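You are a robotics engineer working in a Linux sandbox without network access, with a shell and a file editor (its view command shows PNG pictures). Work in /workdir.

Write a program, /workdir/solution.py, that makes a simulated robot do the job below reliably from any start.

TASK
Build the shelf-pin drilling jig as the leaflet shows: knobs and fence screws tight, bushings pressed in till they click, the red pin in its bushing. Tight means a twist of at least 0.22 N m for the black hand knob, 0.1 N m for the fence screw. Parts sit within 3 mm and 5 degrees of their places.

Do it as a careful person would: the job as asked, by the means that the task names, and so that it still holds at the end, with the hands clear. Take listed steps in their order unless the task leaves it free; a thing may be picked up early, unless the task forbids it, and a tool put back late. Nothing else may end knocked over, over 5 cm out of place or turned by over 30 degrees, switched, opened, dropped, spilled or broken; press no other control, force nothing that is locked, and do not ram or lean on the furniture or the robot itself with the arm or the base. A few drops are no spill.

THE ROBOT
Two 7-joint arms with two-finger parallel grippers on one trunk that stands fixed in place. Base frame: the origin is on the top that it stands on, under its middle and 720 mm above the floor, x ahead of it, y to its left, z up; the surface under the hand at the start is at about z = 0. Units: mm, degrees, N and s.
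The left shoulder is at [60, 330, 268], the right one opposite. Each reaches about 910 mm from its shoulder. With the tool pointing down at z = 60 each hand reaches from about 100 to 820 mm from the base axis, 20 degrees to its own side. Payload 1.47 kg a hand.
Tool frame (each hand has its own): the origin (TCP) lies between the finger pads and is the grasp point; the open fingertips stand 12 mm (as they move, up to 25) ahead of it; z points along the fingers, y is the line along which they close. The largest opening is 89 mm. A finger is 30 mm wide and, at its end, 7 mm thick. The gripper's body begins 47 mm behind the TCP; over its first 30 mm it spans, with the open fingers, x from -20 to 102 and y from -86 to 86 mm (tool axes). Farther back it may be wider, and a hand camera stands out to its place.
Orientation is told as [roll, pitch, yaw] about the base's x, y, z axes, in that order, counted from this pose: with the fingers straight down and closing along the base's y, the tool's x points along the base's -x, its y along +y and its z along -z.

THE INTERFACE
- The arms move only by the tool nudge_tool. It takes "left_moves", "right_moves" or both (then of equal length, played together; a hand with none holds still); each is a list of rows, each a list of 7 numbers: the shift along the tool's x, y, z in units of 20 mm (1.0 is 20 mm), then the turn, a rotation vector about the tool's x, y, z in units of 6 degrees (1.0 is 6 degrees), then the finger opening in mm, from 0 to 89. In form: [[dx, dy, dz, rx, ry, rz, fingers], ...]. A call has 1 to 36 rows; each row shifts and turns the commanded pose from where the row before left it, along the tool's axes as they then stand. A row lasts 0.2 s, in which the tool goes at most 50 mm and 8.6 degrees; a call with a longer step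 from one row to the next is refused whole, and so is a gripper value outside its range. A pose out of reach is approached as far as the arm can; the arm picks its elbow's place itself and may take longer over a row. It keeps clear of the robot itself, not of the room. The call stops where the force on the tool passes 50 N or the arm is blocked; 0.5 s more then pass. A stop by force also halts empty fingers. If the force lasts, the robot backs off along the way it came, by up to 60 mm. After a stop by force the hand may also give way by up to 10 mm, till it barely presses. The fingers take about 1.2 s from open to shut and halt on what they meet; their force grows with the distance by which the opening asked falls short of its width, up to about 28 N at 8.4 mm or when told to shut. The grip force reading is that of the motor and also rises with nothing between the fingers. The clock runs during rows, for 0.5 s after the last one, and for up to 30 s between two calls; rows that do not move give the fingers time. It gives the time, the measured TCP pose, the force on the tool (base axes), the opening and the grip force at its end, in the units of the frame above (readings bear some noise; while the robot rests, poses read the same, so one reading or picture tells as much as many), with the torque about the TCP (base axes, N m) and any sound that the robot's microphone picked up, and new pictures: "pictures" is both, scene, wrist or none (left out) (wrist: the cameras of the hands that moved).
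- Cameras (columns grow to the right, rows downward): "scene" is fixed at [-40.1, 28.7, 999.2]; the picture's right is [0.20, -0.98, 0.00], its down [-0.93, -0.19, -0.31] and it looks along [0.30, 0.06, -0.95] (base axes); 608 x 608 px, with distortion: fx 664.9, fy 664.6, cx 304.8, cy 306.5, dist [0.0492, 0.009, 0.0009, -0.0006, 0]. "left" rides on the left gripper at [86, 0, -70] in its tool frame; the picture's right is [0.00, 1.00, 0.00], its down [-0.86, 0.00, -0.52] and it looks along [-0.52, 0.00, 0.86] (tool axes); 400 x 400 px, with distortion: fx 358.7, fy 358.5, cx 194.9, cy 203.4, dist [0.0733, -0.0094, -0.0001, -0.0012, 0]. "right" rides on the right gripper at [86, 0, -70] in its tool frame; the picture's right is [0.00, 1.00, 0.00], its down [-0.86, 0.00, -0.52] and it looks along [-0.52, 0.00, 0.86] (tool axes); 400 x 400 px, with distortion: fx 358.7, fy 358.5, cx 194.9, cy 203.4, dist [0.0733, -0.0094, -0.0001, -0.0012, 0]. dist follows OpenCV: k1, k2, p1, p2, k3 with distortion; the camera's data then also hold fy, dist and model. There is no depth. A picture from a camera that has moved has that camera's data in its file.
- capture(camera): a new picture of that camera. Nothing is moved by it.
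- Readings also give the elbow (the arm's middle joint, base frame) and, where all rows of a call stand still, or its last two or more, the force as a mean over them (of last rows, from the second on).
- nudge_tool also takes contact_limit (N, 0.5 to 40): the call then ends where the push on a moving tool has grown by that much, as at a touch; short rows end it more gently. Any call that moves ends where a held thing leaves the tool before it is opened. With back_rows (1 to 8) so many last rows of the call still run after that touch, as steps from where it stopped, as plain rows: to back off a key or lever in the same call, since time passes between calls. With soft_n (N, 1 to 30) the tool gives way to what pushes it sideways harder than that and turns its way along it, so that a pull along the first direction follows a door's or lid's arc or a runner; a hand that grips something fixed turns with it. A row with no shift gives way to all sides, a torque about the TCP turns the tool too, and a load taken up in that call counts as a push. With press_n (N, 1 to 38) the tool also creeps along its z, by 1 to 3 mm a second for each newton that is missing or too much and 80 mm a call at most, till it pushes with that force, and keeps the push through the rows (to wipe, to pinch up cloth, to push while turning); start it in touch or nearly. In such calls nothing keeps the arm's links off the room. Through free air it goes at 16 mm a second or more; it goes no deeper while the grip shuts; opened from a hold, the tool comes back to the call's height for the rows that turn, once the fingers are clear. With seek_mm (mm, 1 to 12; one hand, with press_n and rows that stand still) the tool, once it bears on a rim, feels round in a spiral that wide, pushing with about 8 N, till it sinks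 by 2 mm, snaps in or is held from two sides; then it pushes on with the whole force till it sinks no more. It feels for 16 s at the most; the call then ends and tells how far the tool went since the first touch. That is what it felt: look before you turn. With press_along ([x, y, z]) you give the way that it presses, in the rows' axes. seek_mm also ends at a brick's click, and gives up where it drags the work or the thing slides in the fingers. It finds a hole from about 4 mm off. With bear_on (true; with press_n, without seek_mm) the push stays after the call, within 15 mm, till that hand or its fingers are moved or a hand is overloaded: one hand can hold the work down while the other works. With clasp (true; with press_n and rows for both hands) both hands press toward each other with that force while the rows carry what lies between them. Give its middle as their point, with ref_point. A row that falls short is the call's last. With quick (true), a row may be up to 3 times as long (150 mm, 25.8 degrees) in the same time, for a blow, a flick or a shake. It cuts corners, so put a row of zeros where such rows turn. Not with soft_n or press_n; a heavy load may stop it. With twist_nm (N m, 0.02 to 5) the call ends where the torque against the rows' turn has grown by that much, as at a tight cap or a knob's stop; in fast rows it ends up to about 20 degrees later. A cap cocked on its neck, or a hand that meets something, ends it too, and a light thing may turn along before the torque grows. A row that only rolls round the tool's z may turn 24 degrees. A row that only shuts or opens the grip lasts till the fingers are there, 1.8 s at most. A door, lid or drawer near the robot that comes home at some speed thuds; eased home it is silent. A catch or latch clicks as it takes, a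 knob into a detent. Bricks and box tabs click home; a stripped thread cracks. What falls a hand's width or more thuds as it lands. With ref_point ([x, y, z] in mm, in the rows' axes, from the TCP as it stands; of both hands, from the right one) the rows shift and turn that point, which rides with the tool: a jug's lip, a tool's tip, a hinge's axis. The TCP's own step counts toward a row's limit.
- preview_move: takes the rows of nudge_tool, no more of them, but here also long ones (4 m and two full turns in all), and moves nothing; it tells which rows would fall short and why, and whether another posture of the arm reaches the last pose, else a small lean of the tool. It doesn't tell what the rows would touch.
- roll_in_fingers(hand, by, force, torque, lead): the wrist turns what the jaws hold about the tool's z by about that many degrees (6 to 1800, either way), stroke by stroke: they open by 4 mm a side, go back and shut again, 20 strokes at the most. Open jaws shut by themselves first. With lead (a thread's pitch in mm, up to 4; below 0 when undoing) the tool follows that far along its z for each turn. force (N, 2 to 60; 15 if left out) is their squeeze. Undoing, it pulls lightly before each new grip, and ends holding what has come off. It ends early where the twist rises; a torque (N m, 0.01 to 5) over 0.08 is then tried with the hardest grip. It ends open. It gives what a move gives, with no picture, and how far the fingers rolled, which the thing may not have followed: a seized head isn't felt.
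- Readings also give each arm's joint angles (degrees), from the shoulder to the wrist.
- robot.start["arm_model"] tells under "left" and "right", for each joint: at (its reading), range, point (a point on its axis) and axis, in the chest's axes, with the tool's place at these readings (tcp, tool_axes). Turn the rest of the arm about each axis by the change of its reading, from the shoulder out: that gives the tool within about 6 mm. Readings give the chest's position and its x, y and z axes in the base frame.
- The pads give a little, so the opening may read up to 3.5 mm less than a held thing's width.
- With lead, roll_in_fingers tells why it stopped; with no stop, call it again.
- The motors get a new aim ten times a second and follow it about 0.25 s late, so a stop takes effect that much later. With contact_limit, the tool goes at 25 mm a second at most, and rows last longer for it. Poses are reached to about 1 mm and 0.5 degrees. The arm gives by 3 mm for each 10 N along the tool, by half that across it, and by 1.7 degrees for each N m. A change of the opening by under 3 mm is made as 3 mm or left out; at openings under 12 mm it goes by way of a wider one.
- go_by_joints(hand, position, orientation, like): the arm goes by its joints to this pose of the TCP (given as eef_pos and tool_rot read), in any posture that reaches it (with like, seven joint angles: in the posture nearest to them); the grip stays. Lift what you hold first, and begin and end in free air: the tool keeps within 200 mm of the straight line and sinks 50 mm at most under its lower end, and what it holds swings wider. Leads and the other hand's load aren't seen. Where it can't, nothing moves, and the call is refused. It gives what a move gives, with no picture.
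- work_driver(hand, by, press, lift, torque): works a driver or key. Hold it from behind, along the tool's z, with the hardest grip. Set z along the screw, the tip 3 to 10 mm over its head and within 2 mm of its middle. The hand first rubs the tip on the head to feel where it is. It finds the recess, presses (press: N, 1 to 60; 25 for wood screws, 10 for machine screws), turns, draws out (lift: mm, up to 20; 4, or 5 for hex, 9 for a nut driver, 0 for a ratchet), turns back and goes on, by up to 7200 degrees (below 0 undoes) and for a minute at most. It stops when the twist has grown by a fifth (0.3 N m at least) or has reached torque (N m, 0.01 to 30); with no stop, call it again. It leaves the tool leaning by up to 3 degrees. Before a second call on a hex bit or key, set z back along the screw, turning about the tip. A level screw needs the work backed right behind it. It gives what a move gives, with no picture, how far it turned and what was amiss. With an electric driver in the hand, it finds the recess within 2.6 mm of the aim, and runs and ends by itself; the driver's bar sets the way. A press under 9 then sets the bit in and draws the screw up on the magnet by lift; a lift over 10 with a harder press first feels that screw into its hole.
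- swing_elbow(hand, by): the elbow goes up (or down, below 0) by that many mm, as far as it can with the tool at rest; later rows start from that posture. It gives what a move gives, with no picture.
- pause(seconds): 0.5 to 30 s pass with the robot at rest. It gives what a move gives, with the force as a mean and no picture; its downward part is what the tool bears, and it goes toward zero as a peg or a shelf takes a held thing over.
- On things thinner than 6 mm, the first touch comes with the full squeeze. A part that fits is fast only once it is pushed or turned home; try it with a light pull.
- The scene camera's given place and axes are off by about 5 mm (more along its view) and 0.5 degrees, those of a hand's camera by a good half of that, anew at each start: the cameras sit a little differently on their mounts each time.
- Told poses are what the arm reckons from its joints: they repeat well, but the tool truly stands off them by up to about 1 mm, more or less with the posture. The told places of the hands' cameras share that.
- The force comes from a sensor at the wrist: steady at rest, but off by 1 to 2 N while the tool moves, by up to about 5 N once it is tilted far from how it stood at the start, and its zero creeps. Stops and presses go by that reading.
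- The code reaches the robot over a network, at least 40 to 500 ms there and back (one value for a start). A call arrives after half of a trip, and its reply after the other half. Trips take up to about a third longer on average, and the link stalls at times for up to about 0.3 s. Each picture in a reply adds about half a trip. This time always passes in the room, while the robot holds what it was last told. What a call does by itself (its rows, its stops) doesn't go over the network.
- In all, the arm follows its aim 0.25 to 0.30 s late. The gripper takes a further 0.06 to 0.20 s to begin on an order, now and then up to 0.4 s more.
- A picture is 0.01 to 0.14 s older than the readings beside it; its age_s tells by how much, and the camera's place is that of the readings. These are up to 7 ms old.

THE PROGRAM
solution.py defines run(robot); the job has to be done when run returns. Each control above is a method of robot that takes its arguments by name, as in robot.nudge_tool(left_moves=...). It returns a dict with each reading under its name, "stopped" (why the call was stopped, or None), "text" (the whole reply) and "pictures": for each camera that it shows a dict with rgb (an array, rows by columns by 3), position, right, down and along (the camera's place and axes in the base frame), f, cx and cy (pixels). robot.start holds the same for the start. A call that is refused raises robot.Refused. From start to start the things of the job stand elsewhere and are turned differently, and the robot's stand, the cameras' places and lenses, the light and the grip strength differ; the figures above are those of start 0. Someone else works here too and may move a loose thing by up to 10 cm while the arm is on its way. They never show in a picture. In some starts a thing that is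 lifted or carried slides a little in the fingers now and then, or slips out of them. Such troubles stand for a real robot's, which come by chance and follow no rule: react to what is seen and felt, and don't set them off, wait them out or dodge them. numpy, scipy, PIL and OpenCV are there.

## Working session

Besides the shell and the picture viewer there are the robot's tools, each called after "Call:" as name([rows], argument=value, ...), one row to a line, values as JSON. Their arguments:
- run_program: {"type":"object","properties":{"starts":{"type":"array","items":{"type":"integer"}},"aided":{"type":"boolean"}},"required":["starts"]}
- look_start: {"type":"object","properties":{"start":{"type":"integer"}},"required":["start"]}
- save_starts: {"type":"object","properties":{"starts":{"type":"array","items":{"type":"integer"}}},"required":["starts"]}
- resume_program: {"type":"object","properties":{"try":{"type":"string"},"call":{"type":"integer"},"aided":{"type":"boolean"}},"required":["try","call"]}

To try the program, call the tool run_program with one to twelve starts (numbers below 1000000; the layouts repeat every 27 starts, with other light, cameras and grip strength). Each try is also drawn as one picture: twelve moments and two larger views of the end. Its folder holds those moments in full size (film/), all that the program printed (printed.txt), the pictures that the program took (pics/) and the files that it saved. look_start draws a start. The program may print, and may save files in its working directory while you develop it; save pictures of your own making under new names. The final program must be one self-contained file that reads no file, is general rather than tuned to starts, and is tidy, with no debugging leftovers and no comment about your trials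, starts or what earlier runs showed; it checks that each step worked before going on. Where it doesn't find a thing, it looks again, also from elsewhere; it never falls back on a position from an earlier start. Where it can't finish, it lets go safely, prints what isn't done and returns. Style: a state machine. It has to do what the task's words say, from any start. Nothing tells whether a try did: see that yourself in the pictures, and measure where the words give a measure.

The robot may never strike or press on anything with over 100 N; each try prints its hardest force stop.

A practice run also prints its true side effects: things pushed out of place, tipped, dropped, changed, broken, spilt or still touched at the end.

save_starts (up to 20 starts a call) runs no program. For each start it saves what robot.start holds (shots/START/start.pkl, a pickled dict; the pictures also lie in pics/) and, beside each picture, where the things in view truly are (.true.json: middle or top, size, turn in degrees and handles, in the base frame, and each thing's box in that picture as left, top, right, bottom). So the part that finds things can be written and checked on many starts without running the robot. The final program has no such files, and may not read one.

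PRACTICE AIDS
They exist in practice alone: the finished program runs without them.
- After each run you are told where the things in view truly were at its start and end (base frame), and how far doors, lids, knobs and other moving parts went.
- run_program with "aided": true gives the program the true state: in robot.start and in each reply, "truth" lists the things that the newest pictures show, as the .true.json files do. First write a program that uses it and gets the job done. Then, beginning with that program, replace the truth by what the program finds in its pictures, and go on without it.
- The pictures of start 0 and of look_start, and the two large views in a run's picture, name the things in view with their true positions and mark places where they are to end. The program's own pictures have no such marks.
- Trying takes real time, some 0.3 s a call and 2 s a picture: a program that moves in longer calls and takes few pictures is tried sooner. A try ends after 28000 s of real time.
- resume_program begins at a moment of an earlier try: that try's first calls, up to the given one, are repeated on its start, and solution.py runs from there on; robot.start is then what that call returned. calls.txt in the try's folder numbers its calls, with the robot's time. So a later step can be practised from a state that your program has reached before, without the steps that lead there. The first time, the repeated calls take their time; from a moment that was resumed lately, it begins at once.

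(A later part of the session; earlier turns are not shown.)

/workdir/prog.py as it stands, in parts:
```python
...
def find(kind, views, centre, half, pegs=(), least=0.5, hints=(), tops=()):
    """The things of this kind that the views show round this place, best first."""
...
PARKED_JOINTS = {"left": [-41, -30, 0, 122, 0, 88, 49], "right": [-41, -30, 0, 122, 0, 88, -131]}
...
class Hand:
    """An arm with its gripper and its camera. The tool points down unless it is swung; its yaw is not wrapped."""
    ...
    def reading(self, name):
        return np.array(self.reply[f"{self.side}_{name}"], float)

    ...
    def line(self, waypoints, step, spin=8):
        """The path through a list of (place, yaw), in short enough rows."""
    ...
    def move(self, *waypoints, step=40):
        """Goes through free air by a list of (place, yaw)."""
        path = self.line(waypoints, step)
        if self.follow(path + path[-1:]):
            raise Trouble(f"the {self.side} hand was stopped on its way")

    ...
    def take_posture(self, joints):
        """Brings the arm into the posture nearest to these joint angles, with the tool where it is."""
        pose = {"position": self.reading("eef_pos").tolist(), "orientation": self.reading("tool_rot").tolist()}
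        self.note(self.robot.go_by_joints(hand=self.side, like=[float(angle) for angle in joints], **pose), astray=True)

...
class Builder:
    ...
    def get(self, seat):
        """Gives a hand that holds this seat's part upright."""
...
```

```bash
cd /workdir && cat dev.py | head -120; sed -n '/== fit washer 2/,/^#155/p' runs/045_start193/trace.txt | cut -c1-400
```

```text
# ======== development wrapper
import pickle as _pk, time as _time, traceback as _tb
_run=run
def run(robot):
    f=open('trace.txt','w'); G=globals(); S={'n':0,'t':0,'pic':0,'T':{}}; views=[]
    def log(*a): print(*a,file=f,flush=True)
    def fm(a,d=1): return '['+' '.join(f'{x:.{d}f}' for x in np.ravel(a))+']'
    def truth(r):
        for t in r.get('truth',[]):
            key=(t['name'],tuple(t['centre']),t.get('tilt'))
            if key not in S['T']: S['T'][key]=1; log('      T',t['name'],t['centre'],t.get('yaw'),t.get('tilt'))
    class P:
        start=robot.start; Refused=robot.Refused
        def __getattr__(s,name):
            def call(**kw):
                r=getattr(robot,name)(**kw); S['n']+=1
                if name=='capture': S['pic']+=1; truth(r); return r
                h='left' if 'left_moves' in kw else 'right' if 'right_moves' in kw else kw.get('hand'); S['t']=r['time_s']
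                import sys; fr=sys._getframe(1); names=[]
                while fr and len(names)<3:
                    if fr.f_code.co_name not in('play','w','<lambda>','<listcomp>','follow','glide'): names.append(fr.f_code.co_name)
                    fr=fr.f_back
                log(f"#{S['n']} {r['time_s']:.0f} {h[0]} {names[1]}.{names[0]}",fm(r[h+'_eef_pos']),fm(r[h+'_tool_rot']),'F'+fm(r[h+'_contact_force']),'Tz%.2f'%r[h+'_wrist_torque'][2],'w',r[h+'_gripper_width'],'J'+fm(np.array(r[h+'_joint angles'])[[0,2,4]],0),r.get('heard',''),('STOP '+r['stopped'][:150]) if r['stopped'] else '')
                known=('time_s','stopped','text','pictures','truth','heard','chest position','chest axes')
                extra={k:v for k,v in r.items() if k not in known and not k.startswith(('left','right','stop'))}
                if extra: log('      X',extra)
                if name=='work_driver' or (kw.get('twist_nm') and not r['stopped'] and r['time_s']-S.get('t0',0)<2.5): log(r['text'][:200],'...',r['text'][r['text'].find('chest axes'):])
                S['t0']=r['time_s']
                return r
            return call
    _look=Hand.look
    def look(h):
        v=_look(h); v.n=S['pic']; views.append(dict(n=v.n,call=S['n'],side=h.side,cor=h.correction,tcp=v.tcp,tool=v.tool,blocks=[tuple(b) for b in v.blocks],width=float(h.width),state=S.get('state'),load=h.load and (h.load.kind.name,h.load.offset,h.load.skew)))
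        log('   look',v.n); return v
    Hand.look=look
    _fit=G['fit']
    def fit(vs,outlines,pose,*a,**k):
        p,q=_fit(vs,outlines,pose,*a,**k)
        import sys; fr=sys._getframe(1); n=fr.f_code.co_name
        if n=='measured': n=fr.f_locals['self'].kind.name+'/'+fr.f_back.f_code.co_name
        if n=='fit_jig': n=fr.f_back.f_code.co_name
        if n=='<genexpr>': n='held'
        if not n.endswith(('find','<listcomp>','leaning_washer','spot_jig')): log('   fit',n,[v.n for v in vs],fm(p,2),'d',fm(p[:3]-np.array(pose[:3]),2),'%.2f'%q)
        return p,q
    G['fit']=fit
    _find=G['find']
    def find(kind,vs,*a,**k):
        T=_find(kind,vs,*a,**k); log('   find',kind.name,[v.n for v in vs],*['%s%s %.2f*%.2f'%(fm(t.pose),'L' if t.kind is LEANING_WASHER else '',t.share,t.score) for t in T[:8]]); return T
    G['find']=find
    _ff=G['fit_fallen']
    def fit_fallen(kind,vs,place,floor,step,blocks):
        t=_ff(kind,vs,place,floor,step,blocks)
        if t.score>0.35 or step<1: log('   fallen',kind.name,[v.n for v in vs] if step<1 else '',fm(t.middle),'head %.0f tilt %.0f q %.2f'%(t.pose[2],t.tilt,t.score))
        return t
    G['fit_fallen']=fit_fallen
    _cal=Hand.calibrate
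    def cal(h,vs,c): _cal(h,vs,c); log('   cal',fm(c[:3]),fm(np.degrees(c[3:])),fm(h.bias,2),fm(h.lens_to_tcp,2))
    Hand.calibrate=cal
    _carry=Builder.carry_to; dropped=set()
    def carry_to(b,hand,seat):
        import zlib; name=S['state']; rng=np.random.default_rng([zlib.crc32(name.encode()),int(abs(b.bench[0]*1000+b.bench[1]*100)),SEED])
        p=max([v for k,v in DROP.items() if k in name]+[0])
        if name not in dropped and rng.random()<p:
            dropped.add(name); log('   DROP',name); goal=b.pose_of(seat)[:2]
            hand.slide(LOW,30)
            path=hand.line([((*goal,LOW),hand.yaw)],40)[:8]; k=rng.integers(0,min(3,len(path))); rows=[]
            for i,(place,axes) in enumerate(path[:k+2]+path[:k+2][-1:]*6):
                rows.append([float(v) for v in (*(hand.axes.T@(place-hand.aim)/20),0,0,0,hand.load.width+9 if k<=i<k+3 else 0)]); hand.aim=place
            hand.note(b.robot.nudge_tool(**{f"{hand.side}_moves":rows}),True)
        return _carry(b,hand,seat)
    Builder.carry_to=carry_to
    import io as _io, base64 as _b64
    names={}
    for k,v in list(G.items()):
        if isinstance(v,(Kind,Seat)) or (isinstance(v,type) and k in ('Thing','Hand','Load','Block','Trouble','OutOfReach','Seat')): names[k]=v
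        elif k.endswith('_SEATS'): names.update({f'{k}{i}':x for i,x in enumerate(v)})
    ids={id(v):k for k,v in names.items()}
    class Pk(_pk.Pickler):
        def persistent_id(s,o): return 'robot' if isinstance(o,P) else ids.get(id(o))
    class Up(_pk.Unpickler):
        def persistent_load(s,k): return S['P'] if k=='robot' else names[k]
    def save(b,name):
        if b.troubles: name+='+%d'%len(b.troubles)
        for h in (b.left,b.right): h.reply={k:v for k,v in h.reply.items() if k not in ('pictures','truth','arm_model')}
        o=_io.BytesIO(); Pk(o).dump(b.__dict__); saved[name]=(S['n'],_b64.b64encode(o.getvalue()).decode()); _pk.dump(saved,open('states.pkl','wb'))
    saved={}
    if RESUME:
        S['n']=RESUME[1]; _init=Builder.__init__
        def init(b,r): _init(b,r); b.__dict__.update(Up(_io.BytesIO(_b64.b64decode(RESUME[2]))).load())
        Builder.__init__=init
    _states=Builder.states
    def states(b):
        A=_states(b); S['b']=b
        if RESUME: K=list(A); A={k:A[k] for k in K[K.index(RESUME[0].split('+')[0]):]}; '+' in RESUME[0] and dropped.add(RESUME[0].split('+')[0])
        def wrapd(name,fn):
            def w():
                log('==',name,'call',S['n'],'t',S['t']); S['state']=name
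                save(b,name)
                if name==STOP_AT: raise SystemExit
                if any(k in name for k in SKIP): return
                if DROP and len(b.troubles)>=5: log('!! GIVEUP',name); b.give_up(); return
                try: fn()
                except Exception as e: log('!!',name,repr(e)); raise
            return w
        return {k:wrapd(k,v) for k,v in A.items()}
    Builder.states=states
    truth(robot.start); t0=_time.process_time()
    S['P']=P()
    try: _run(S['P'])
    except SystemExit: pass
    except Exception: log(_tb.format_exc()); print(_tb.format_exc()[-600:])
    _pk.dump(views,open('views.pkl','wb')); print('calls',S['n'],'t',S['t'],'cpu %.0f'%(_time.process_time()-t0))
STOP_AT=None; RESUME=None; DROP={}; SEED=0; SKIP=()
== fit washer 2 call 150 t 284.6
#151 290 l travel.move [299.8 539.1 320.8] [0.1 0.2 -90.0] F[0.2 0.0 0.4] Tz-0.01 w 35.6 J[-6 -26 -15]  
#152 292 l unwind.take_posture [299.6 539.2 320.5] [0.1 0.3 -90.1] F[0.1 0.1 0.2] Tz0.00 w 35.6 J[-42 1 0]  
#153 297 l travel.move [207.3 -274.9 238.6] [-0.1 -0.1 -119.7] F[0.0 0.0 0.4] Tz0.00 w 35.6 J[-62 97 59]  
!! fit washer 2 OutOfReach('the left hand did not get to its place')
#154 303 l travel.move [301.5 539.5 319.4] [-0.1 0.0 -90.2] F[0.0 -0.1 0.3] Tz0.00 w 35.6 J[-40 -0 -0]  
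#155 307 l travel.move [331.0 179.1 319.8] [0.2 -0.2 -90.2] F[0.1 0.2 0.4] Tz0.00 w 88.8 J[-26 37 26]  
== fit washer 2 call 177 t 342.6
#178 350 r travel.move [204.7 -274.8 320.2] [0.0 0.0 -119.9] F[0.1 0.1 0.2] Tz0.00 w 34.0 J[-5 11 10]  
#179 352 r swing_out.take_posture [204.3 -274.8 319.9] [0.0 0.2 -120.0] F[0.2 -0.3 0.6] Tz0.01 w 34.0 J[49 -12 -11]  
#180 354 r travel.move [204.5 -274.7 160.3] [0.2 -0.4 -119.9] F[0.4 0.0 0.2] Tz0.00 w 34.0 J[43 -20 -20]  
   look 49
#182 355 r travel.move [204.4 -274.6 105.7] [-0.3 0.0 -120.0] F[0.4 0.2 -0.1] Tz-0.01 w 34.0 J[56 -47 -47]  
   look 50
   fit parts tray/examine [49, 50] [229.92 -245.04 -0.26 18.00] d [1.52 -0.90 -0.21] 0.64
   find washer [49, 50] [204.9 -273.7 0.0 30.0] 1.00*1.00
#184 357 r settle.move [206.3 -273.9 76.2] [0.1 -0.1 -112.8] F[0.4 -0.2 0.1] Tz0.00 w 34.0 J[69 -72 -72]  
#185 358 r settle.move [207.0 -274.5 72.9] [-0.2 -0.6 -111.8] F[0.9 -0.7 -0.1] Tz0.01 w 34.0 J[69 -74 -73]  
#186 359 r settle.move [207.6 -273.7 71.9] [-0.5 -0.1 -111.2] F[0.6 0.4 0.2] Tz-0.01 w 34.0 J[68 -75 -74]  
!! fit washer 2 OutOfReach('the right hand did not get to its place')
#187 360 r free_hands.grip [207.8 -273.7 71.7] [-0.5 -0.1 -111.2] F[0.2 0.0 0.3] Tz0.01 w 44.0 J[68 -75 -74]  
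#188 362 r free_hands.slide [207.0 -272.9 160.3] [-0.5 -0.2 -111.2] F[0.3 -0.2 -0.2] Tz0.00 w 44.0 J[81 -44 -45]  
#189 366 r travel.move [299.7 -540.2 320.7] [0.2 -0.1 -90.0] F[0.4 0.2 0.2] Tz0.00 w 44.0 J[94 -24 -62]  
#190 369 r unwind.take_posture [299.5 -540.6 319.8] [0.1 -0.1 -90.2] F[0.3 -0.4 -0.1] Tz0.00 w 44.0 J[-38 -2 -1]  
#191 372 l travel.move [330.8 178.6 319.5] [0.0 0.2 -89.9] F[0.2 -0.1 0.3] Tz0.00 w 88.8 J[-20 34 22]  
   look 51
#193 378 l travel.move [248.0 316.9 319.9] [0.1 -0.1 -89.9] F[0.3 0.1 0.3] Tz0.00 w 88.8 J[-18 11 10]  
   look 52
#195 380 l travel.move [299.0 396.9 319.2] [0.1 -0.1 -89.9] F[0.0 -0.2 0.2] Tz0.00 w 88.8 J[-23 4 3]  
   look 53
#197 382 l travel.move [348.3 316.7 319.1] [0.0 -0.1 -89.9] F[0.1 0.0 0.2] Tz0.00 w 88.8 J[-20 16 10]  
   look 54
#199 385 l travel.move [346.9 106.7 319.7] [0.1 0.0 -89.9] F[0.2 -0.1 0.4] Tz-0.01 w 88.8 J[-14 40 20]  
   look 55
#201 387 l travel.move [277.2 107.9 319.2] [-0.1 0.1 -90.1] F[0.2 -0.1 0.3] Tz-0.01 w 88.8 J[-8 36 24]  
   look 56
#203 389 l travel.move [148.0 88.3 320.3] [-0.1 0.1 -90.1] F[0.2 0.1 0.4] Tz-0.01 w 88.8 J[4 36 32]  
   look 57
#205 394 l travel.move [300.2 540.6 318.6] [0.0 -0.2 -90.1] F[0.3 0.0 0.4] Tz-0.01 w 88.8 J[-22 -15 -8]  
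#206 397 r travel.move [325.8 -212.0 321.0] [0.2 -0.1 -89.8] F[0.5 0.0 0.2] Tz-0.01 w 88.8 J[-25 32 23]  
   look 58
#208 399 r travel.move [226.4 -243.0 320.2] [0.2 -0.1 -89.8] F[0.4 -0.2 0.0] Tz-0.01 w 88.8 J[-18 21 20]  
   look 59
#210 402 r travel.move [275.5 -463.7 320.2] [0.1 0.0 -89.8] F[0.2 -0.1 0.0] Tz0.01 w 88.8 J[-26 -4 -3]  
   look 60
#212 407 r travel.move [146.7 -172.7 320.9] [-0.1 0.2 -90.0] F[0.5 -0.1 -0.1] Tz0.01 w 88.8 J[-2 25 26]  
   look 61
   find fence [55, 56] [396.2 9.2 3.4 20.0] 1.00*0.63 [175.1 -13.1 -0.4 20.0] 0.96*0.36 [443.1 -9.6 0.1 20.0] 0.49*0.52 [443.2 -33.5 0.3 20.0] 0.46*0.54
   find knob [52, 53, 54, 55, 56] [282.8 380.3 0.0 22.5] 1.00*0.73 [406.0 203.4 0.0 22.5] 1.00*0.51
   find bushing [52, 53, 54, 55, 56] [204.2 316.5 0.0 33.0] 1.00*0.97 [256.1 316.6 0.0 33.0] 1.00*0.97 [204.2 266.7 0.0 33.0] 1.00*0.96 [204.2 216.9 0.0 33.0] 0.98*0.96 [256.1 266.8 0.0 33.0] 0.94*0.97 [255.9 216.8 0.0 33.0] 0.94*0.95
   find pin [58, 59] [255.7 -294.0 0.0 49.0] 0.86*1.00
   find washer [58, 59] [204.3 -273.9 0.0 30.0] 0.98*1.00
   find screw [58, 59] [256.7 -244.0 0.0 38.0] 0.82*0.75 [257.0 -194.0 0.0 38.0] 0.73*0.77 [206.7 -213.2 0.0 38.0] 0.55*0.48 [207.1 -277.1 0.0 38.0] 0.48*0.46
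   find driver [58, 59] [353.1 -251.7 -2.2 226.0] 0.58*0.92
   find washer [52, 53, 54, 55, 56, 57, 58, 59, 60, 61] [204.2 -273.7 0.0 30.0] 0.71*0.96 [202.7 268.5 0.0 30.0] 0.51*0.52 [203.2 318.7 0.0 30.0] 0.48*0.53 [201.4 211.3 0.0 20.0] 0.46*0.55 [255.4 318.8 0.0 30.0] 0.46*0.53 [254.7 268.0 0.0 30.0] 0.43*0.52 [254.7 211.3 0.0 20.0] 0.41*0.53
== fit washer 2 call 213 t 407.1
#214 419 r travel.move [298.0 -541.5 320.3] [-0.3 0.2 -89.9] F[0.5 0.1 0.0] Tz0.00 w 88.8 J[-30 -8 -4]  
#215 424 l travel.move [205.9 -274.8 294.0] [-0.2 0.2 -89.9] F[0.6 0.0 0.3] Tz0.00 w 34.0 J[-69 108 47]  
!! fit washer 2 OutOfReach('the left hand did not get to its place')
#216 430 l travel.move [300.3 540.8 316.3] [0.2 -0.1 -90.0] F[0.2 -0.1 0.5] Tz0.00 w 34.0 J[-20 -16 -8]  
#217 433 l travel.move [330.1 178.7 320.9] [0.0 0.2 -89.9] F[0.3 -0.2 0.4] Tz0.00 w 88.3 J[-7 26 16]  
   look 62
#219 439 l travel.move [285.0 369.3 319.1] [0.1 -0.3 -89.8] F[0.4 -0.3 0.3] Tz0.00 w 88.3 J[-12 1 1]  
   look 63
#221 441 l travel.move [335.0 449.2 319.4] [-0.1 0.1 -90.3] F[0.2 -0.2 0.1] Tz0.00 w 88.3 J[-15 -6 -4]  
   look 64
#223 443 l travel.move [384.6 368.7 319.1] [0.0 0.0 -90.1] F[0.2 -0.3 0.0] Tz0.00 w 88.3 J[-11 3 2]  
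   look 65
#225 446 l travel.move [384.2 158.6 320.1] [0.0 0.0 -90.1] F[0.3 -0.2 0.4] Tz0.00 w 88.3 J[-3 25 10]  
   look 66
#227 447 l travel.move [314.1 159.3 319.8] [0.0 0.0 -90.2] F[0.4 -0.2 0.1] Tz0.00 w 88.3 J[2 23 14]  
   look 67
#229 450 l travel.move [184.6 139.0 319.4] [0.0 0.0 -89.8] F[0.6 0.1 0.5] Tz0.01 w 88.3 J[10 26 22]  
   look 68
#231 455 l travel.move [300.3 540.0 319.5] [0.0 0.0 -89.7] F[0.4 -0.1 0.1] Tz0.00 w 88.3 J[-10 -23 -13]  
#232 456 l unwind.take_posture [300.4 539.7 318.7] [0.0 0.0 -89.6] F[0.3 -0.4 0.3] Tz0.00 w 88.3 J[-42 1 0]  
#233 460 r travel.move [363.7 -161.0 319.4] [0.1 -0.3 -90.0] F[0.5 -0.2 0.1] Tz0.01 w 88.8 J[-17 35 18]  
   look 69
#235 462 r travel.move [262.8 -190.2 319.9] [-0.1 0.2 -90.0] F[0.7 -0.3 0.1] Tz-0.01 w 88.8 J[-9 26 21]  
   look 70
#237 464 r travel.move [312.0 -412.1 320.2] [0.0 -0.1 -90.4] F[0.6 0.0 -0.1] Tz0.00 w 88.8 J[-20 1 1]  
   look 71
#239 467 r travel.move [183.1 -121.0 319.6] [0.2 0.0 -90.0] F[0.6 -0.3 -0.1] Tz0.00 w 88.8 J[-7 34 32]  
   look 72
   find fence [66, 67] [396.0 9.2 3.5 20.0] 1.00*0.66 [442.9 -41.2 0.2 20.0] 0.52*0.51 [442.8 -9.3 0.2 20.0] 0.49*0.49
   find knob [63, 64, 65, 66, 67] [282.6 380.5 0.0 22.5] 1.00*0.68 [406.0 203.5 0.0 22.5] 0.99*0.58
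   find bushing [63, 64, 65, 66, 67] [204.2 316.9 0.0 33.0] 1.00*0.98 [204.1 267.0 0.0 33.0] 1.00*0.95 [256.1 317.0 0.0 33.0] 0.98*0.97 [256.1 267.1 0.0 33.0] 0.96*0.94 [203.9 217.1 0.0 33.0] 0.94*0.91 [256.1 216.8 0.0 33.0] 0.91*0.92
   find pin [69, 70] [255.9 -293.2 0.0 49.0] 0.86*0.89
   find washer [69, 70] [204.3 -273.5 0.0 30.0] 0.96*1.00
   find screw [69, 70] [256.4 -243.7 0.0 38.0] 0.86*0.74 [256.9 -193.8 0.0 38.0] 0.71*0.72 [208.0 -211.0 0.0 38.0] 0.73*0.55 [208.0 -275.5 0.0 38.0] 0.48*0.45
   find driver [69, 70] [353.5 -251.8 -0.6 226.0] 0.79*0.93
   find washer [63, 64, 65, 66, 67, 68, 69, 70, 71, 72] [204.1 -273.6 0.0 30.0] 0.66*0.95 [203.2 318.4 0.0 30.0] 0.54*0.54 [32.2 -35.8 0.0 30.0] 0.43*0.64 [200.3 261.6 0.0 20.0] 0.49*0.55 [254.7 318.0 0.0 30.0] 0.49*0.52 [203.7 218.8 0.0 30.0] 0.47*0.49 [253.9 261.3 0.0 20.0] 0.43*0.52
== fit washer 2 call 240 t 467.1
#241 475 r travel.move [203.7 -274.7 320.3] [0.1 0.2 -90.0] F[0.5 -0.2 0.0] Tz0.01 w 34.0 J[-8 12 12]  
#242 477 r swing_out.take_posture [203.7 -275.2 320.4] [-0.1 0.3 -90.0] F[0.4 -0.2 -0.1] Tz0.00 w 34.0 J[58 -15 -15]  
#243 479 r travel.move [204.3 -274.1 160.0] [0.1 -0.2 -89.9] F[0.6 -0.1 0.2] Tz0.01 w 34.0 J[50 -26 -26]  
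   look 73
#245 480 r travel.move [205.0 -274.4 105.0] [0.1 -0.1 -90.0] F[0.7 -0.4 -0.1] Tz0.00 w 34.0 J[57 -48 -48]  
   look 74
   fit parts tray/examine [73, 74] [229.87 -244.97 -0.24 18.00] d [-0.05 0.06 0.02] 0.60
   find washer [73, 74] [204.9 -273.7 0.0 30.0] 1.00*1.00
#247 482 r settle.move [206.3 -273.9 76.7] [-0.3 0.0 -104.3] F[0.7 -0.4 0.0] Tz0.01 w 34.0 J[69 -72 -72]  
#248 483 r settle.move [207.9 -273.3 72.1] [-0.3 -0.2 -107.2] F[0.7 -0.5 -0.2] Tz0.00 w 34.0 J[69 -75 -74]  
#249 484 r settle.move [207.6 -273.3 71.2] [-0.3 -0.2 -107.7] F[0.6 -0.2 0.0] Tz0.01 w 34.0 J[68 -75 -74]  
!! fit washer 2 OutOfReach('the right hand did not get to its place')
#250 485 r free_hands.grip [207.6 -273.4 71.2] [-0.3 -0.2 -107.7] F[0.5 -0.1 0.1] Tz0.00 w 44.0 J[68 -75 -74]  
#251 487 r free_hands.slide [206.9 -272.1 160.4] [-0.2 -0.2 -107.7] F[0.5 -0.1 0.0] Tz-0.01 w 44.0 J[82 -43 -45]  
#252 491 r travel.move [299.5 -540.2 320.8] [-0.1 -0.1 -90.2] F[0.3 -0.3 0.1] Tz0.00 w 44.0 J[94 -25 -61]  
#253 494 r unwind.take_posture [299.6 -540.8 320.1] [-0.3 -0.2 -90.1] F[0.4 0.0 0.4] Tz0.00 w 44.0 J[-38 -2 -2]  
#254 497 l travel.move [329.2 179.9 320.3] [0.2 0.0 -90.1] F[0.3 0.0 0.4] Tz0.00 w 88.3 J[-28 38 27]  
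   look 75
#256 504 l travel.move [221.4 364.2 320.3] [-0.2 0.0 -90.1] F[0.4 -0.2 0.4] Tz0.00 w 88.3 J[-27 7 6]  
   look 76
#258 506 l travel.move [271.2 443.8 319.7] [0.0 -0.1 -90.1] F[0.5 -0.2 0.2] Tz0.00 w 88.3 J[-30 1 1]  
   look 77
#260 508 l travel.move [321.9 363.8 319.4] [0.0 0.0 -90.1] F[0.2 -0.1 0.4] Tz0.00 w 88.3 J[-27 13 9]  
   look 78
#262 510 l travel.move [321.1 153.4 319.5] [0.0 0.0 -90.1] F[0.3 0.1 0.3] Tz0.00 w 88.3 J[-19 37 24]  
   look 79
#264 512 l travel.move [251.4 154.2 319.5] [0.0 0.0 -90.1] F[0.3 0.0 0.3] Tz0.00 w 88.3 J[-13 33 27]  
   look 80
#266 514 l travel.move [121.1 133.3 319.2] [0.0 0.0 -90.1] F[0.4 -0.1 0.2] Tz0.00 w 88.3 J[-1 31 32]  
   look 81
#268 520 l travel.move [298.4 539.4 320.0] [-0.1 0.2 -89.7] F[0.3 -0.1 0.1] Tz0.00 w 88.3 J[-32 -6 -4]  
#269 523 r travel.move [300.5 -165.8 321.7] [0.2 0.1 -90.2] F[0.5 -0.3 0.0] Tz0.00 w 88.8 J[-24 37 28]  
   look 82
#271 525 r travel.move [199.9 -196.7 320.5] [0.2 0.1 -90.2] F[1.0 -0.1 0.3] Tz0.00 w 88.8 J[-14 26 26]  
   look 83
#273 530 r travel.move [249.5 -417.1 320.2] [0.0 0.0 -89.8] F[0.5 -0.2 -0.1] Tz0.00 w 88.8 J[-29 2 2]  
   look 84
#275 534 r travel.move [119.5 -126.0 319.9] [0.1 0.1 -89.9] F[0.6 0.0 0.1] Tz0.00 w 88.8 J[-4 32 34]  
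   look 85
   find fence [79, 80] [396.2 9.3 3.5 20.0] 0.98*0.52 [443.3 -42.1 0.2 20.0] 0.53*0.54 [443.3 -8.9 -0.1 20.0] 0.54*0.52
   find knob [76, 77, 78, 79, 80] [282.7 380.3 0.0 22.5] 1.00*0.68 [406.2 203.5 0.0 22.5] 1.00*0.60
   find bushing [76, 77, 78, 79, 80] [204.0 266.9 0.0 33.0] 0.98*0.96 [255.9 267.0 0.0 33.0] 0.91*0.97 [204.2 316.7 0.0 33.0] 0.90*0.96 [256.1 316.7 0.0 33.0] 0.88*0.97 [256.1 216.6 0.0 33.0] 0.86*0.94 [204.2 216.7 0.0 33.0] 0.82*0.94
   find pin [82, 83] [255.3 -293.8 0.0 49.0] 0.88*0.89
   find washer [82, 83] [204.1 -274.0 0.0 30.0] 1.00*1.00
   find screw [82, 83] [256.5 -194.1 0.0 38.0] 0.81*0.81 [256.1 -244.2 0.0 38.0] 0.82*0.78 [204.8 -212.7 0.0 38.0] 0.59*0.52 [206.2 -276.5 0.0 38.0] 0.64*0.45
   find driver [82, 83] [353.4 -252.1 -0.9 226.0] 0.78*0.91
   find washer [76, 77, 78, 79, 80, 81, 82, 83, 84, 85] [204.0 -274.0 0.0 30.0] 0.67*0.92 [202.4 318.0 0.0 30.0] 0.50*0.51 [254.1 317.5 0.0 30.0] 0.46*0.53 [202.1 261.3 0.0 20.0] 0.41*0.54 [256.4 267.8 0.0 30.0] 0.41*0.53 [203.3 218.8 0.0 30.0] 0.43*0.49
== fit washer 2 call 276 t 534.5
#277 546 r travel.move [300.3 -541.1 320.8] [0.0 0.0 -89.8] F[0.4 -0.1 0.1] Tz0.00 w 88.8 J[-37 -4 -2]  
#278 551 l travel.move [207.6 -254.5 319.8] [0.1 0.0 -89.7] F[0.4 0.1 0.1] Tz0.01 w 34.0 J[-64 94 55]  
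!! fit washer 2 OutOfReach('the left hand did not get to its place')
#279 556 l travel.move [303.7 539.6 319.2] [-0.1 -0.2 -90.2] F[0.4 -0.1 0.0] Tz0.00 w 34.0 J[-32 -7 -3]  
#280 559 l travel.move [329.7 179.1 318.9] [0.0 0.2 -90.2] F[0.4 0.0 0.2] Tz0.00 w 88.8 J[-19 34 22]  
   look 86
#282 565 l travel.move [266.2 319.5 318.8] [0.0 0.2 -90.1] F[0.4 -0.1 0.1] Tz0.00 w 88.8 J[-19 12 10]  
   look 87
#284 567 l travel.move [316.3 399.0 319.0] [-0.1 0.0 -89.7] F[0.2 -0.2 -0.1] Tz0.00 w 88.8 J[-24 6 4]  
   look 88
#286 569 l travel.move [366.7 317.7 319.5] [-0.1 0.0 -89.7] F[0.4 -0.2 -0.2] Tz0.00 w 88.8 J[-21 17 10]  
   look 89
#288 572 l travel.move [364.4 108.5 320.1] [-0.1 0.0 -90.2] F[0.4 -0.2 -0.2] Tz0.00 w 88.8 J[-15 40 18]  
   look 90
#290 574 l travel.move [295.7 109.4 319.5] [0.2 0.0 -90.2] F[0.4 -0.2 0.1] Tz0.00 w 88.8 J[-9 36 23]  
   look 91
#292 576 l travel.move [165.6 89.3 318.9] [0.2 0.0 -90.2] F[0.7 -0.1 -0.1] Tz0.00 w 88.8 J[3 36 31]  
   look 92
#294 581 l travel.move [298.8 541.0 318.5] [0.0 -0.2 -89.7] F[0.4 -0.2 -0.2] Tz0.00 w 88.8 J[-21 -16 -8]  
#295 584 r travel.move [346.1 -210.7 319.5] [-0.2 0.0 -90.2] F[0.4 -0.2 0.3] Tz0.00 w 88.8 J[-25 33 21]  
   look 93
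#297 586 r travel.move [244.6 -241.0 320.1] [0.1 0.1 -90.2] F[0.4 0.1 0.1] Tz0.01 w 88.8 J[-18 22 20]  
   look 94
#299 589 r travel.move [294.8 -461.8 320.6] [0.0 0.1 -90.2] F[0.7 0.0 0.1] Tz0.00 w 88.8 J[-27 -2 -1]  
   look 95
#301 594 r travel.move [164.6 -171.9 319.6] [0.0 -0.3 -89.8] F[0.9 -0.5 -0.1] Tz-0.01 w 88.8 J[-2 26 25]  
   look 96
   find fence [90, 91] [396.3 8.9 3.4 20.0] 1.00*0.66 [174.9 -65.9 -0.3 20.0] 0.94*0.30 [443.2 -42.0 0.2 20.0] 0.52*0.54 [442.9 -7.0 0.4 20.0] 0.51*0.51
   find knob [87, 88, 89, 90, 91] [282.6 380.4 0.0 22.5] 1.00*0.74 [406.0 203.4 0.0 22.5] 1.00*0.50
   find bushing [87, 88, 89, 90, 91] [204.2 266.8 0.0 33.0] 1.00*0.97 [204.1 316.6 0.0 33.0] 0.98*0.96 [204.1 217.0 0.0 33.0] 0.98*0.95 [255.8 217.1 0.0 33.0] 0.98*0.95 [256.1 267.0 0.0 33.0] 0.94*0.96 [256.1 316.7 0.0 33.0] 0.91*0.95
   find pin [93, 94] [255.5 -293.9 0.0 49.0] 0.89*1.00
   find washer [93, 94] [204.3 -273.7 0.0 30.0] 1.00*1.00
   find screw [93, 94] [256.5 -243.7 0.0 38.0] 0.90*0.77 [256.0 -193.8 0.0 38.0] 0.74*0.76 [206.1 -213.6 0.0 38.0] 0.52*0.43 [207.1 -276.8 0.0 38.0] 0.45*0.45
   find driver [93, 94] [353.5 -251.8 -0.1 226.0] 0.67*0.92
   find washer [87, 88, 89, 90, 91, 92, 93, 94, 95, 96] [204.2 -273.6 0.0 30.0] 0.70*0.96 [203.0 268.8 0.0 30.0] 0.52*0.54 [252.4 313.2 0.0 20.0] 0.49*0.56 [254.1 268.4 0.0 30.0] 0.50*0.52 [200.8 211.6 0.0 20.0] 0.46*0.55 [34.8 -36.2 0.0 20.0] 0.42*0.52 [254.9 218.4 0.0 30.0] 0.41*0.48
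== fit washer 2 call 302 t 593.8
#303 602 r travel.move [203.8 -274.6 319.6] [-0.1 0.0 -89.7] F[0.5 -0.1 0.2] Tz-0.01 w 34.0 J[-5 11 11]  
#304 604 r swing_out.take_posture [203.7 -274.8 320.0] [-0.1 -0.2 -89.6] F[0.6 -0.2 0.0] Tz0.00 w 34.0 J[58 -15 -15]  
#305 606 r travel.move [204.2 -273.6 159.6] [0.0 0.1 -90.0] F[0.8 -0.6 0.1] Tz-0.01 w 34.0 J[50 -26 -26]  
   look 97
#307 607 r travel.move [204.2 -274.3 104.4] [0.0 0.2 -90.0] F[0.6 -0.2 0.3] Tz0.00 w 34.0 J[57 -48 -48]  
   look 98
   fit parts tray/examine [97, 98] [229.98 -245.20 -0.30 18.00] d [0.11 -0.23 -0.05] 0.60
   find washer [97, 98] [205.0 -273.7 0.0 30.0] 1.00*1.00
#309 608 r settle.move [207.6 -273.5 72.6] [-0.6 0.0 -106.7] F[0.4 -0.4 0.2] Tz0.00 w 34.0 J[68 -75 -74]  
#310 609 r settle.move [207.5 -273.4 71.7] [-0.2 -0.5 -107.6] F[0.5 0.1 0.3] Tz0.00 w 34.0 J[69 -75 -74]  
#311 610 r settle.move [207.8 -273.4 70.2] [-0.6 -0.2 -108.1] F[0.6 -0.4 0.0] Tz-0.01 w 34.0 J[68 -76 -75]  
!! fit washer 2 OutOfReach('the right hand did not get to its place')
#312 611 r free_hands.grip [207.9 -273.3 70.1] [-0.5 -0.2 -108.1] F[0.6 -0.4 0.0] Tz-0.01 w 44.0 J[68 -76 -75]  
#313 614 r free_hands.slide [207.5 -272.6 160.0] [-0.5 -0.2 -108.1] F[0.7 -0.3 -0.2] Tz-0.01 w 44.0 J[79 -43 -44]  
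#314 618 r travel.move [299.5 -540.1 321.3] [0.1 0.1 -90.2] F[0.4 -0.2 0.2] Tz0.00 w 44.0 J[93 -25 -61]  
#315 621 r unwind.take_posture [299.4 -540.3 321.1] [0.3 0.1 -90.1] F[0.5 -0.1 0.2] Tz0.00 w 44.0 J[-38 -3 -1]  
#316 624 l travel.move [329.7 178.9 319.5] [0.0 -0.2 -89.7] F[0.6 0.0 -0.3] Tz0.00 w 88.8 J[-8 26 16]  
   look 99
#318 630 l travel.move [271.8 382.3 319.4] [-0.1 0.2 -89.9] F[0.4 -0.1 0.1] Tz0.00 w 88.8 J[-14 0 -0]  
   look 100
#320 632 l travel.move [322.1 461.9 319.4] [-0.1 0.2 -89.9] F[0.7 -0.2 -0.1] Tz0.00 w 88.8 J[-15 -8 -5]  
   look 101
#322 634 l travel.move [372.0 381.2 319.3] [0.0 -0.1 -90.4] F[0.4 0.0 0.2] Tz0.00 w 88.8 J[-11 1 1]  
   look 102
#324 637 l travel.move [370.6 171.2 320.0] [0.1 0.0 -90.0] F[0.5 -0.1 0.1] Tz0.01 w 88.8 J[-3 24 11]  
   look 103
#326 639 l travel.move [301.6 172.1 319.7] [0.1 0.0 -89.9] F[0.6 0.0 -0.1] Tz0.00 w 88.8 J[1 22 15]  
   look 104
#328 641 l travel.move [171.8 152.8 320.1] [0.2 0.0 -89.9] F[0.6 -0.1 0.1] Tz0.00 w 88.8 J[10 24 22]  
   look 105
#330 646 l travel.move [300.4 538.6 319.5] [0.0 0.1 -90.0] F[0.5 -0.1 -0.1] Tz0.00 w 88.8 J[-11 -22 -12]  
#331 650 r travel.move [351.4 -148.0 320.6] [-0.3 0.0 -90.1] F[0.4 -0.1 0.3] Tz-0.01 w 88.8 J[-26 41 25]  
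   look 106
#333 651 r travel.move [250.7 -177.7 320.2] [-0.1 0.0 -90.1] F[0.8 -0.4 -0.1] Tz0.00 w 88.8 J[-15 30 26]  
   look 107
#335 654 r travel.move [299.7 -398.4 319.9] [-0.2 0.0 -90.1] F[0.6 -0.4 0.1] Tz-0.01 w 88.8 J[-25 6 4]  
   look 108
#337 657 r travel.move [169.6 -108.3 320.2] [-0.1 0.0 -90.1] F[0.5 -0.5 -0.1] Tz-0.01 w 88.8 J[-12 36 36]  
   look 109
   find fence [103, 104] [396.2 9.3 3.5 20.0] 1.00*0.61 [443.0 -41.2 0.3 20.0] 0.51*0.52 [442.9 -6.8 0.2 20.0] 0.47*0.51
   find knob [100, 101, 102, 103, 104] [282.7 380.4 0.0 22.5] 1.00*0.65 [406.1 203.5 0.0 22.5] 1.00*0.56
   find bushing [100, 101, 102, 103, 104] [204.2 266.9 0.0 33.0] 1.00*0.96 [256.1 316.9 0.0 33.0] 1.00*0.96 [204.3 316.8 0.0 33.0] 0.98*0.97 [204.0 216.9 0.0 33.0] 0.95*0.94 [256.2 267.2 0.0 33.0] 0.94*0.95 [256.1 216.8 0.0 33.0] 0.91*0.92
   find pin [106, 107] [255.8 -293.7 0.0 49.0] 0.88*0.88
   find washer [106, 107] [204.3 -273.9 0.0 30.0] 1.00*1.00
   find screw [106, 107] [256.4 -193.8 0.0 38.0] 0.95*0.75 [256.1 -244.2 0.0 38.0] 0.95*0.72 [207.7 -211.2 0.0 38.0] 0.62*0.57 [207.8 -275.9 0.0 38.0] 0.59*0.44
   find driver [106, 107] [353.6 -252.3 -0.7 226.0] 0.76*0.91
   find washer [100, 101, 102, 103, 104, 105, 106, 107, 108, 109] [204.2 -273.8 0.0 30.0] 0.62*0.91 [254.1 261.2 0.0 20.0] 0.53*0.54 [200.8 261.2 0.0 20.0] 0.46*0.55 [203.1 218.8 0.0 30.0] 0.49*0.52 [201.0 312.1 0.0 20.0] 0.42*0.56
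== fit washer 2 call 338 t 657.0
#339 668 r travel.move [301.4 -540.8 320.6] [0.0 -0.1 -90.0] F[0.6 0.0 -0.1] Tz-0.01 w 88.8 J[-40 -1 -1]  
#340 674 l travel.move [209.5 -229.0 319.4] [-0.1 0.1 -90.0] F[0.6 0.2 -0.2] Tz0.00 w 34.0 J[-62 112 33]  
!! fit washer 2 OutOfReach('the left hand did not get to its place')
#341 680 l travel.move [300.5 538.6 318.1] [0.1 -0.2 -90.2] F[0.4 0.2 -0.2] Tz0.00 w 34.0 J[-9 -24 -14]  
#342 682 l unwind.take_posture [300.8 538.8 318.1] [0.1 -0.3 -90.1] F[0.5 0.1 0.0] Tz0.01 w 34.0 J[-42 1 1]  
```

```bash
cd /workdir && cat > x3.py <<'E'

def run(robot):
    L,Rr=Hand(robot,'left'),Hand(robot,'right')
    def rows(h,path):
        out=[]; aim,ax=h.aim,h.axes
        for p,a in path:
            out.append([float(v) for v in (*(ax.T@(p-aim)/20),*(Rotation.from_matrix(ax.T@a).as_rotvec(degrees=True)/6),34)]); aim,ax=p,a
        return out
    def st(h,t): print(t,h.reading('eef_pos'),h.joints,h.reading('elbow'),h.reply.get('stopped'))
    st(L,'L'); st(Rr,'R')
    print(robot.start['arm_model']['left']['range'] if 'arm_model' in robot.start else '')
    path=L.line([((204.5,-274,320),-120),((204.5,-274,160),-120),((204.5,-274,50),-120)],40)
    r=robot.preview_move(left_moves=rows(L,path)); print(r['text'][:900])
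    try: L.move(((204.5,-274,320),-120),((204.5,-274,160),-120))
    except Trouble as e: print(e)
    st(L,'L'); t=L.reply['text']; print(t[:400],'...',t[t.find('chest axes'):])
    path=L.line([((204.5,-274,160),-120),((204.5,-274,50),-120)],40)
    r=robot.preview_move(left_moves=rows(L,path)); print(r['text'][:900])
E
cat prog.py x3.py > solution.py
```

```text
(no output)
```

Call:
resume_program(try="045_start193", call=152)

```text
start 193: the program ran to its end; ended at 297 s after 3 calls; force stops 0; side effects: none; picture: runs/046_start193/film.png
truly, at the start (base frame, mm): jig base middle [220.0, 10.0, 37.0], turned -90.0 degrees; guide bar middle [332.0, -21.0, 9.0], turned -95.0 degrees; jig fence middle [397.0, 8.0, 10.0], turned -86.0 degrees; jig spacer middle [308.0, 206.0, 10.0], turned -101.0 degrees; fender washer middle [204.0, -215.0, 29.0], turned -90.0 degrees; jig spacer middle [309.0, 282.0, 10.0], turned -89.0 degrees; fender washer middle [204.0, -274.0, 29.0], turned -89.0 degrees; index pin middle [256.0, -295.0, 26.0], turned -90.0 degrees; drill bushing middle [204.0, 315.0, 21.0], turned -90.0 degrees; drill bushing middle [204.0, 265.0, 21.0], turned -90.0 degrees; drill bushing middle [204.0, 215.0, 21.0], turned -90.0 degrees; drill bushing middle [256.0, 315.0, 21.0], turned -90.0 degrees; drill bushing middle [256.0, 265.0, 21.0], turned -90.0 degrees; drill bushing middle [256.0, 215.0, 21.0], turned -90.0 degrees; black hand knob middle [406.0, 203.0, 11.0], turned -104.0 degrees; fence screw middle [256.0, -195.0, 21.0], turned -90.0 degrees
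truly, at the end (base frame, mm): jig base middle [220.0, 10.0, 37.0], turned -90.0 degrees; guide bar middle [198.0, 11.0, 47.0], turned -91.0 degrees; jig fence middle [397.0, 8.0, 10.0], turned -86.0 degrees; jig spacer middle [197.0, -115.0, 28.0], turned -19.0 degrees; fender washer middle [204.0, -274.0, 29.0], turned -89.0 degrees; index pin middle [256.0, -295.0, 26.0], turned -90.0 degrees; drill bushing middle [204.0, 265.0, 21.0], turned -90.0 degrees; drill bushing middle [204.0, 215.0, 21.0], turned -90.0 degrees; drill bushing middle [256.0, 315.0, 21.0], turned -90.0 degrees; drill bushing middle [256.0, 265.0, 21.0], turned -90.0 degrees; drill bushing middle [256.0, 215.0, 21.0], turned -90.0 degrees; black hand knob middle [406.0, 203.0, 11.0], turned -104.0 degrees; fence screw middle [256.0, -195.0, 21.0], turned -90.0 degrees; black hand knob middle [283.0, 379.0, 11.0], turned -50.0 degrees; fence screw middle [256.0, -245.0, 21.0], turned -90.0 degrees; chest side middle [64.0, -711.0, 70.0], turned -90.0 degrees
L [299.6 539.2 320.6] [-41.9 -31.7   0.7 130.8   0.2  80.6  48.5] [-20.9 256.1 545.1] None
R [ 301.9 -541.3  319.9] [ -26.   -31.7  -11.4  130.3   -6.1   81.  -125. ] [ -43.1 -291.1  543.9] None
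[[-175.0, 175.0], [-116.0, 118.0], [-175.0, 175.0], [-3.0, 181.0], [-175.0, 175.0], [-95.0, 178.0], [-175.0, 175.0]]
left hand would fall short: row 24, 25, 26, 27, 28 (row 24: the arm would meet the other arm; short by 38.0 mm and 0.0 degrees; another posture of the arm reaches the last pose)
the left hand did not get to its place
L [ 206.2 -274.4  239.9] [-61.5 -58.5  96.6  69.9  58.5  94.8 109.1] [-15.   82.9 415.9] None
time_s: 297.1
left_eef_pos: [206.2, -274.4, 239.9]
left_tool_rot: [0.1, -0.3, -120.0]
left_contact_force: [0.0, 0.0, 0.4]
left_wrist_torque: [0.01, 0.01, 0.0]
left_gripper_width: 35.6
left_finger_force: 0.0
left_joint angles: [-61.5, -58.5, 96.6, 69.9, 58.5, 94.8, 109.1]
left_elbow: [-15.0, 82.9, 415.9]
left hand out of reach, approached as far as the arm can: row 24 (row 24: the arm would meet th ... chest axes: [[1.0, 0.0, 0.0], [0.0, 1.0, 0.0], [0.0, 0.0, 1.0]]
left hand would fall short: row 1, 2, 3, 4, 5 (row 1: the arm would meet the other arm; short by 40.0 mm and 0.0 degrees; another posture of the arm reaches the last pose)
```

```bash
cd /workdir && cat > x3.py <<'E'

def run(robot):
    L,Rr=Hand(robot,'left'),Hand(robot,'right')
    def rows(h,path):
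        out=[]; aim,ax=h.aim,h.axes
        for p,a in path:
            out.append([float(v) for v in (*(ax.T@(p-aim)/20),*(Rotation.from_matrix(ax.T@a).as_rotvec(degrees=True)/6),34)]); aim,ax=p,a
        return out
    def st(h,t): print(t,h.reading('eef_pos'),h.joints,h.reading('elbow'),h.reply.get('stopped'))
    for A,B,goals in ((L,Rr,[(204,-274),(185,-300)]),(Rr,L,[(204,315),(190,330)])):
        for j3 in (0,-45,-70):
            B.take_posture(PARKED_JOINTS[B.side]+j3*np.array([-0.7,0,1,0,1,0,-0.7]))
            st(B,B.side)
            for g in goals:
              for yaw in ((-120,-170) if A is L else (-90,-30)):
                path=A.line([((*g,320),yaw),((*g,160),yaw),((*g,50),yaw)],40)
                r=robot.preview_move(**{A.side+'_moves':rows(A,path)}); print('  ',g,yaw,r['text'][:200].replace('\n',' '))
        B.take_posture(PARKED_JOINTS[B.side])
E
cat prog.py x3.py > solution.py
```

```text
(no output)
```

Call:
resume_program(try="045_start193", call=152)

```text
start 193: the program ran to its end; ended at 307 s after 32 calls; force stops 0; side effects: none; picture: runs/047_start193/film.png
truly, at the start (base frame, mm): jig base middle [220.0, 10.0, 37.0], turned -90.0 degrees; guide bar middle [332.0, -21.0, 9.0], turned -95.0 degrees; jig fence middle [397.0, 8.0, 10.0], turned -86.0 degrees; jig spacer middle [308.0, 206.0, 10.0], turned -101.0 degrees; fender washer middle [204.0, -215.0, 29.0], turned -90.0 degrees; jig spacer middle [309.0, 282.0, 10.0], turned -89.0 degrees; fender washer middle [204.0, -274.0, 29.0], turned -89.0 degrees; index pin middle [256.0, -295.0, 26.0], turned -90.0 degrees; drill bushing middle [204.0, 315.0, 21.0], turned -90.0 degrees; drill bushing middle [204.0, 265.0, 21.0], turned -90.0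 degrees; drill bushing middle [204.0, 215.0, 21.0], turned -90.0 degrees; drill bushing middle [256.0, 315.0, 21.0], turned -90.0 degrees; drill bushing middle [256.0, 265.0, 21.0], turned -90.0 degrees; drill bushing middle [256.0, 215.0, 21.0], turned -90.0 degrees; black hand knob middle [406.0, 203.0, 11.0], turned -104.0 degrees; fence screw middle [256.0, -195.0, 21.0], turned -90.0 degrees
truly, at the end (base frame, mm): jig base middle [220.0, 10.0, 37.0], turned -90.0 degrees; guide bar middle [198.0, 11.0, 47.0], turned -91.0 degrees; jig fence middle [397.0, 8.0, 10.0], turned -86.0 degrees; fender washer middle [197.0, -115.0, 57.0], turned -72.0 degrees; fender washer middle [204.0, -274.0, 29.0], turned -89.0 degrees; index pin middle [256.0, -295.0, 26.0], turned -90.0 degrees; drill bushing middle [204.0, 315.0, 21.0], turned -90.0 degrees; drill bushing middle [204.0, 265.0, 21.0], turned -90.0 degrees; drill bushing middle [204.0, 215.0, 21.0], turned -90.0 degrees; drill bushing middle [256.0, 315.0, 21.0], turned -90.0 degrees; drill bushing middle [256.0, 265.0, 21.0], turned -90.0 degrees; drill bushing middle [256.0, 215.0, 21.0], turned -90.0 degrees; black hand knob middle [406.0, 203.0, 11.0], turned -104.0 degrees; fence screw middle [256.0, -195.0, 21.0], turned -90.0 degrees; black hand knob middle [283.0, 379.0, 11.0], turned -50.0 degrees; fence screw middle [256.0, -245.0, 21.0], turned -90.0 degrees
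 stretched; short by 10.0 mm and 1.0 degrees; no clear posture reaches the last pose from here; it does with the tool tur
   (190, 330) -90 right hand would fall short: row 20, 21, 22, 23, 24, 25, 26, 27, 28, 29 (row 20: the arm would meet the other arm; short by 20.0 mm and 0.0 degrees; no clear posture reaches the last pose from here; i
   (190, 330) -30 right hand would fall short: row 19, 20, 21, 22, 23, 24, 25, 26, 27, 28, 29 (row 19: the arm would meet the other arm; short by 27.0 mm and 2.0 degrees; no clear posture reaches the last pose from her
left [299.7 539.6 320.8] [  9.7 -41.9 -35.2 129.7 -23.2  86.6  73.3] [-96. 388. 515.] None
   (204, 315) -90 right hand would fall short: row 22, 29 (row 22: the arm is stretched; short by 11.0 mm and 0.0 degrees; no clear posture reaches the last pose from here; it does with the tool turned by [0.0, 15.0, 0
   (204, 315) -30 right hand would fall short: row 22, 24, 25, 26, 27, 28, 29 (row 22: the arm is stretched; short by 10.0 mm and 1.0 degrees; no clear posture reaches the last pose from here; it does with the tool tur
   (190, 330) -90 right hand would fall short: row 22, 24, 25, 26, 27, 28, 29 (row 22: the arm is stretched; short by 22.0 mm and 0.0 degrees; no clear posture reaches the last pose from here; it does with the tool tur
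   (190, 330) -30 right hand would fall short: row 22, 24, 25, 26, 27, 28, 29 (row 22: the arm is stretched; short by 22.0 mm and 1.0 degrees; no clear posture reaches the last pose from here; it does with the tool tur
left [300.  539.6 320.9] [ 26.7 -51.7 -43.  128.3 -33.   93.5  84.2] [-108.   455.   480.1] None
   (204, 315) -90 right hand would fall short: row 22, 29 (row 22: the arm is stretched; short by 11.0 mm and 0.0 degrees; no clear posture reaches the last pose from here; it does with the tool turned by [0.0, 15.0, 0
   (204, 315) -30 right hand would fall short: row 22, 24, 25, 26, 27, 28, 29 (row 22: the arm is stretched; short by 10.0 mm and 1.0 degrees; no clear posture reaches the last pose from here; it does with the tool tur
   (190, 330) -90 right hand would fall short: row 22, 24, 25, 26, 27, 28, 29 (row 22: the arm is stretched; short by 22.0 mm and 0.0 degrees; no clear posture reaches the last pose from here; it does with the tool tur
   (190, 330) -30 right hand would fall short: row 22, 24, 25, 26, 27, 28, 29 (row 22: the arm is stretched; short by 22.0 mm and 1.0 degrees; no clear posture reaches the last pose from here; it does with the tool tur
```

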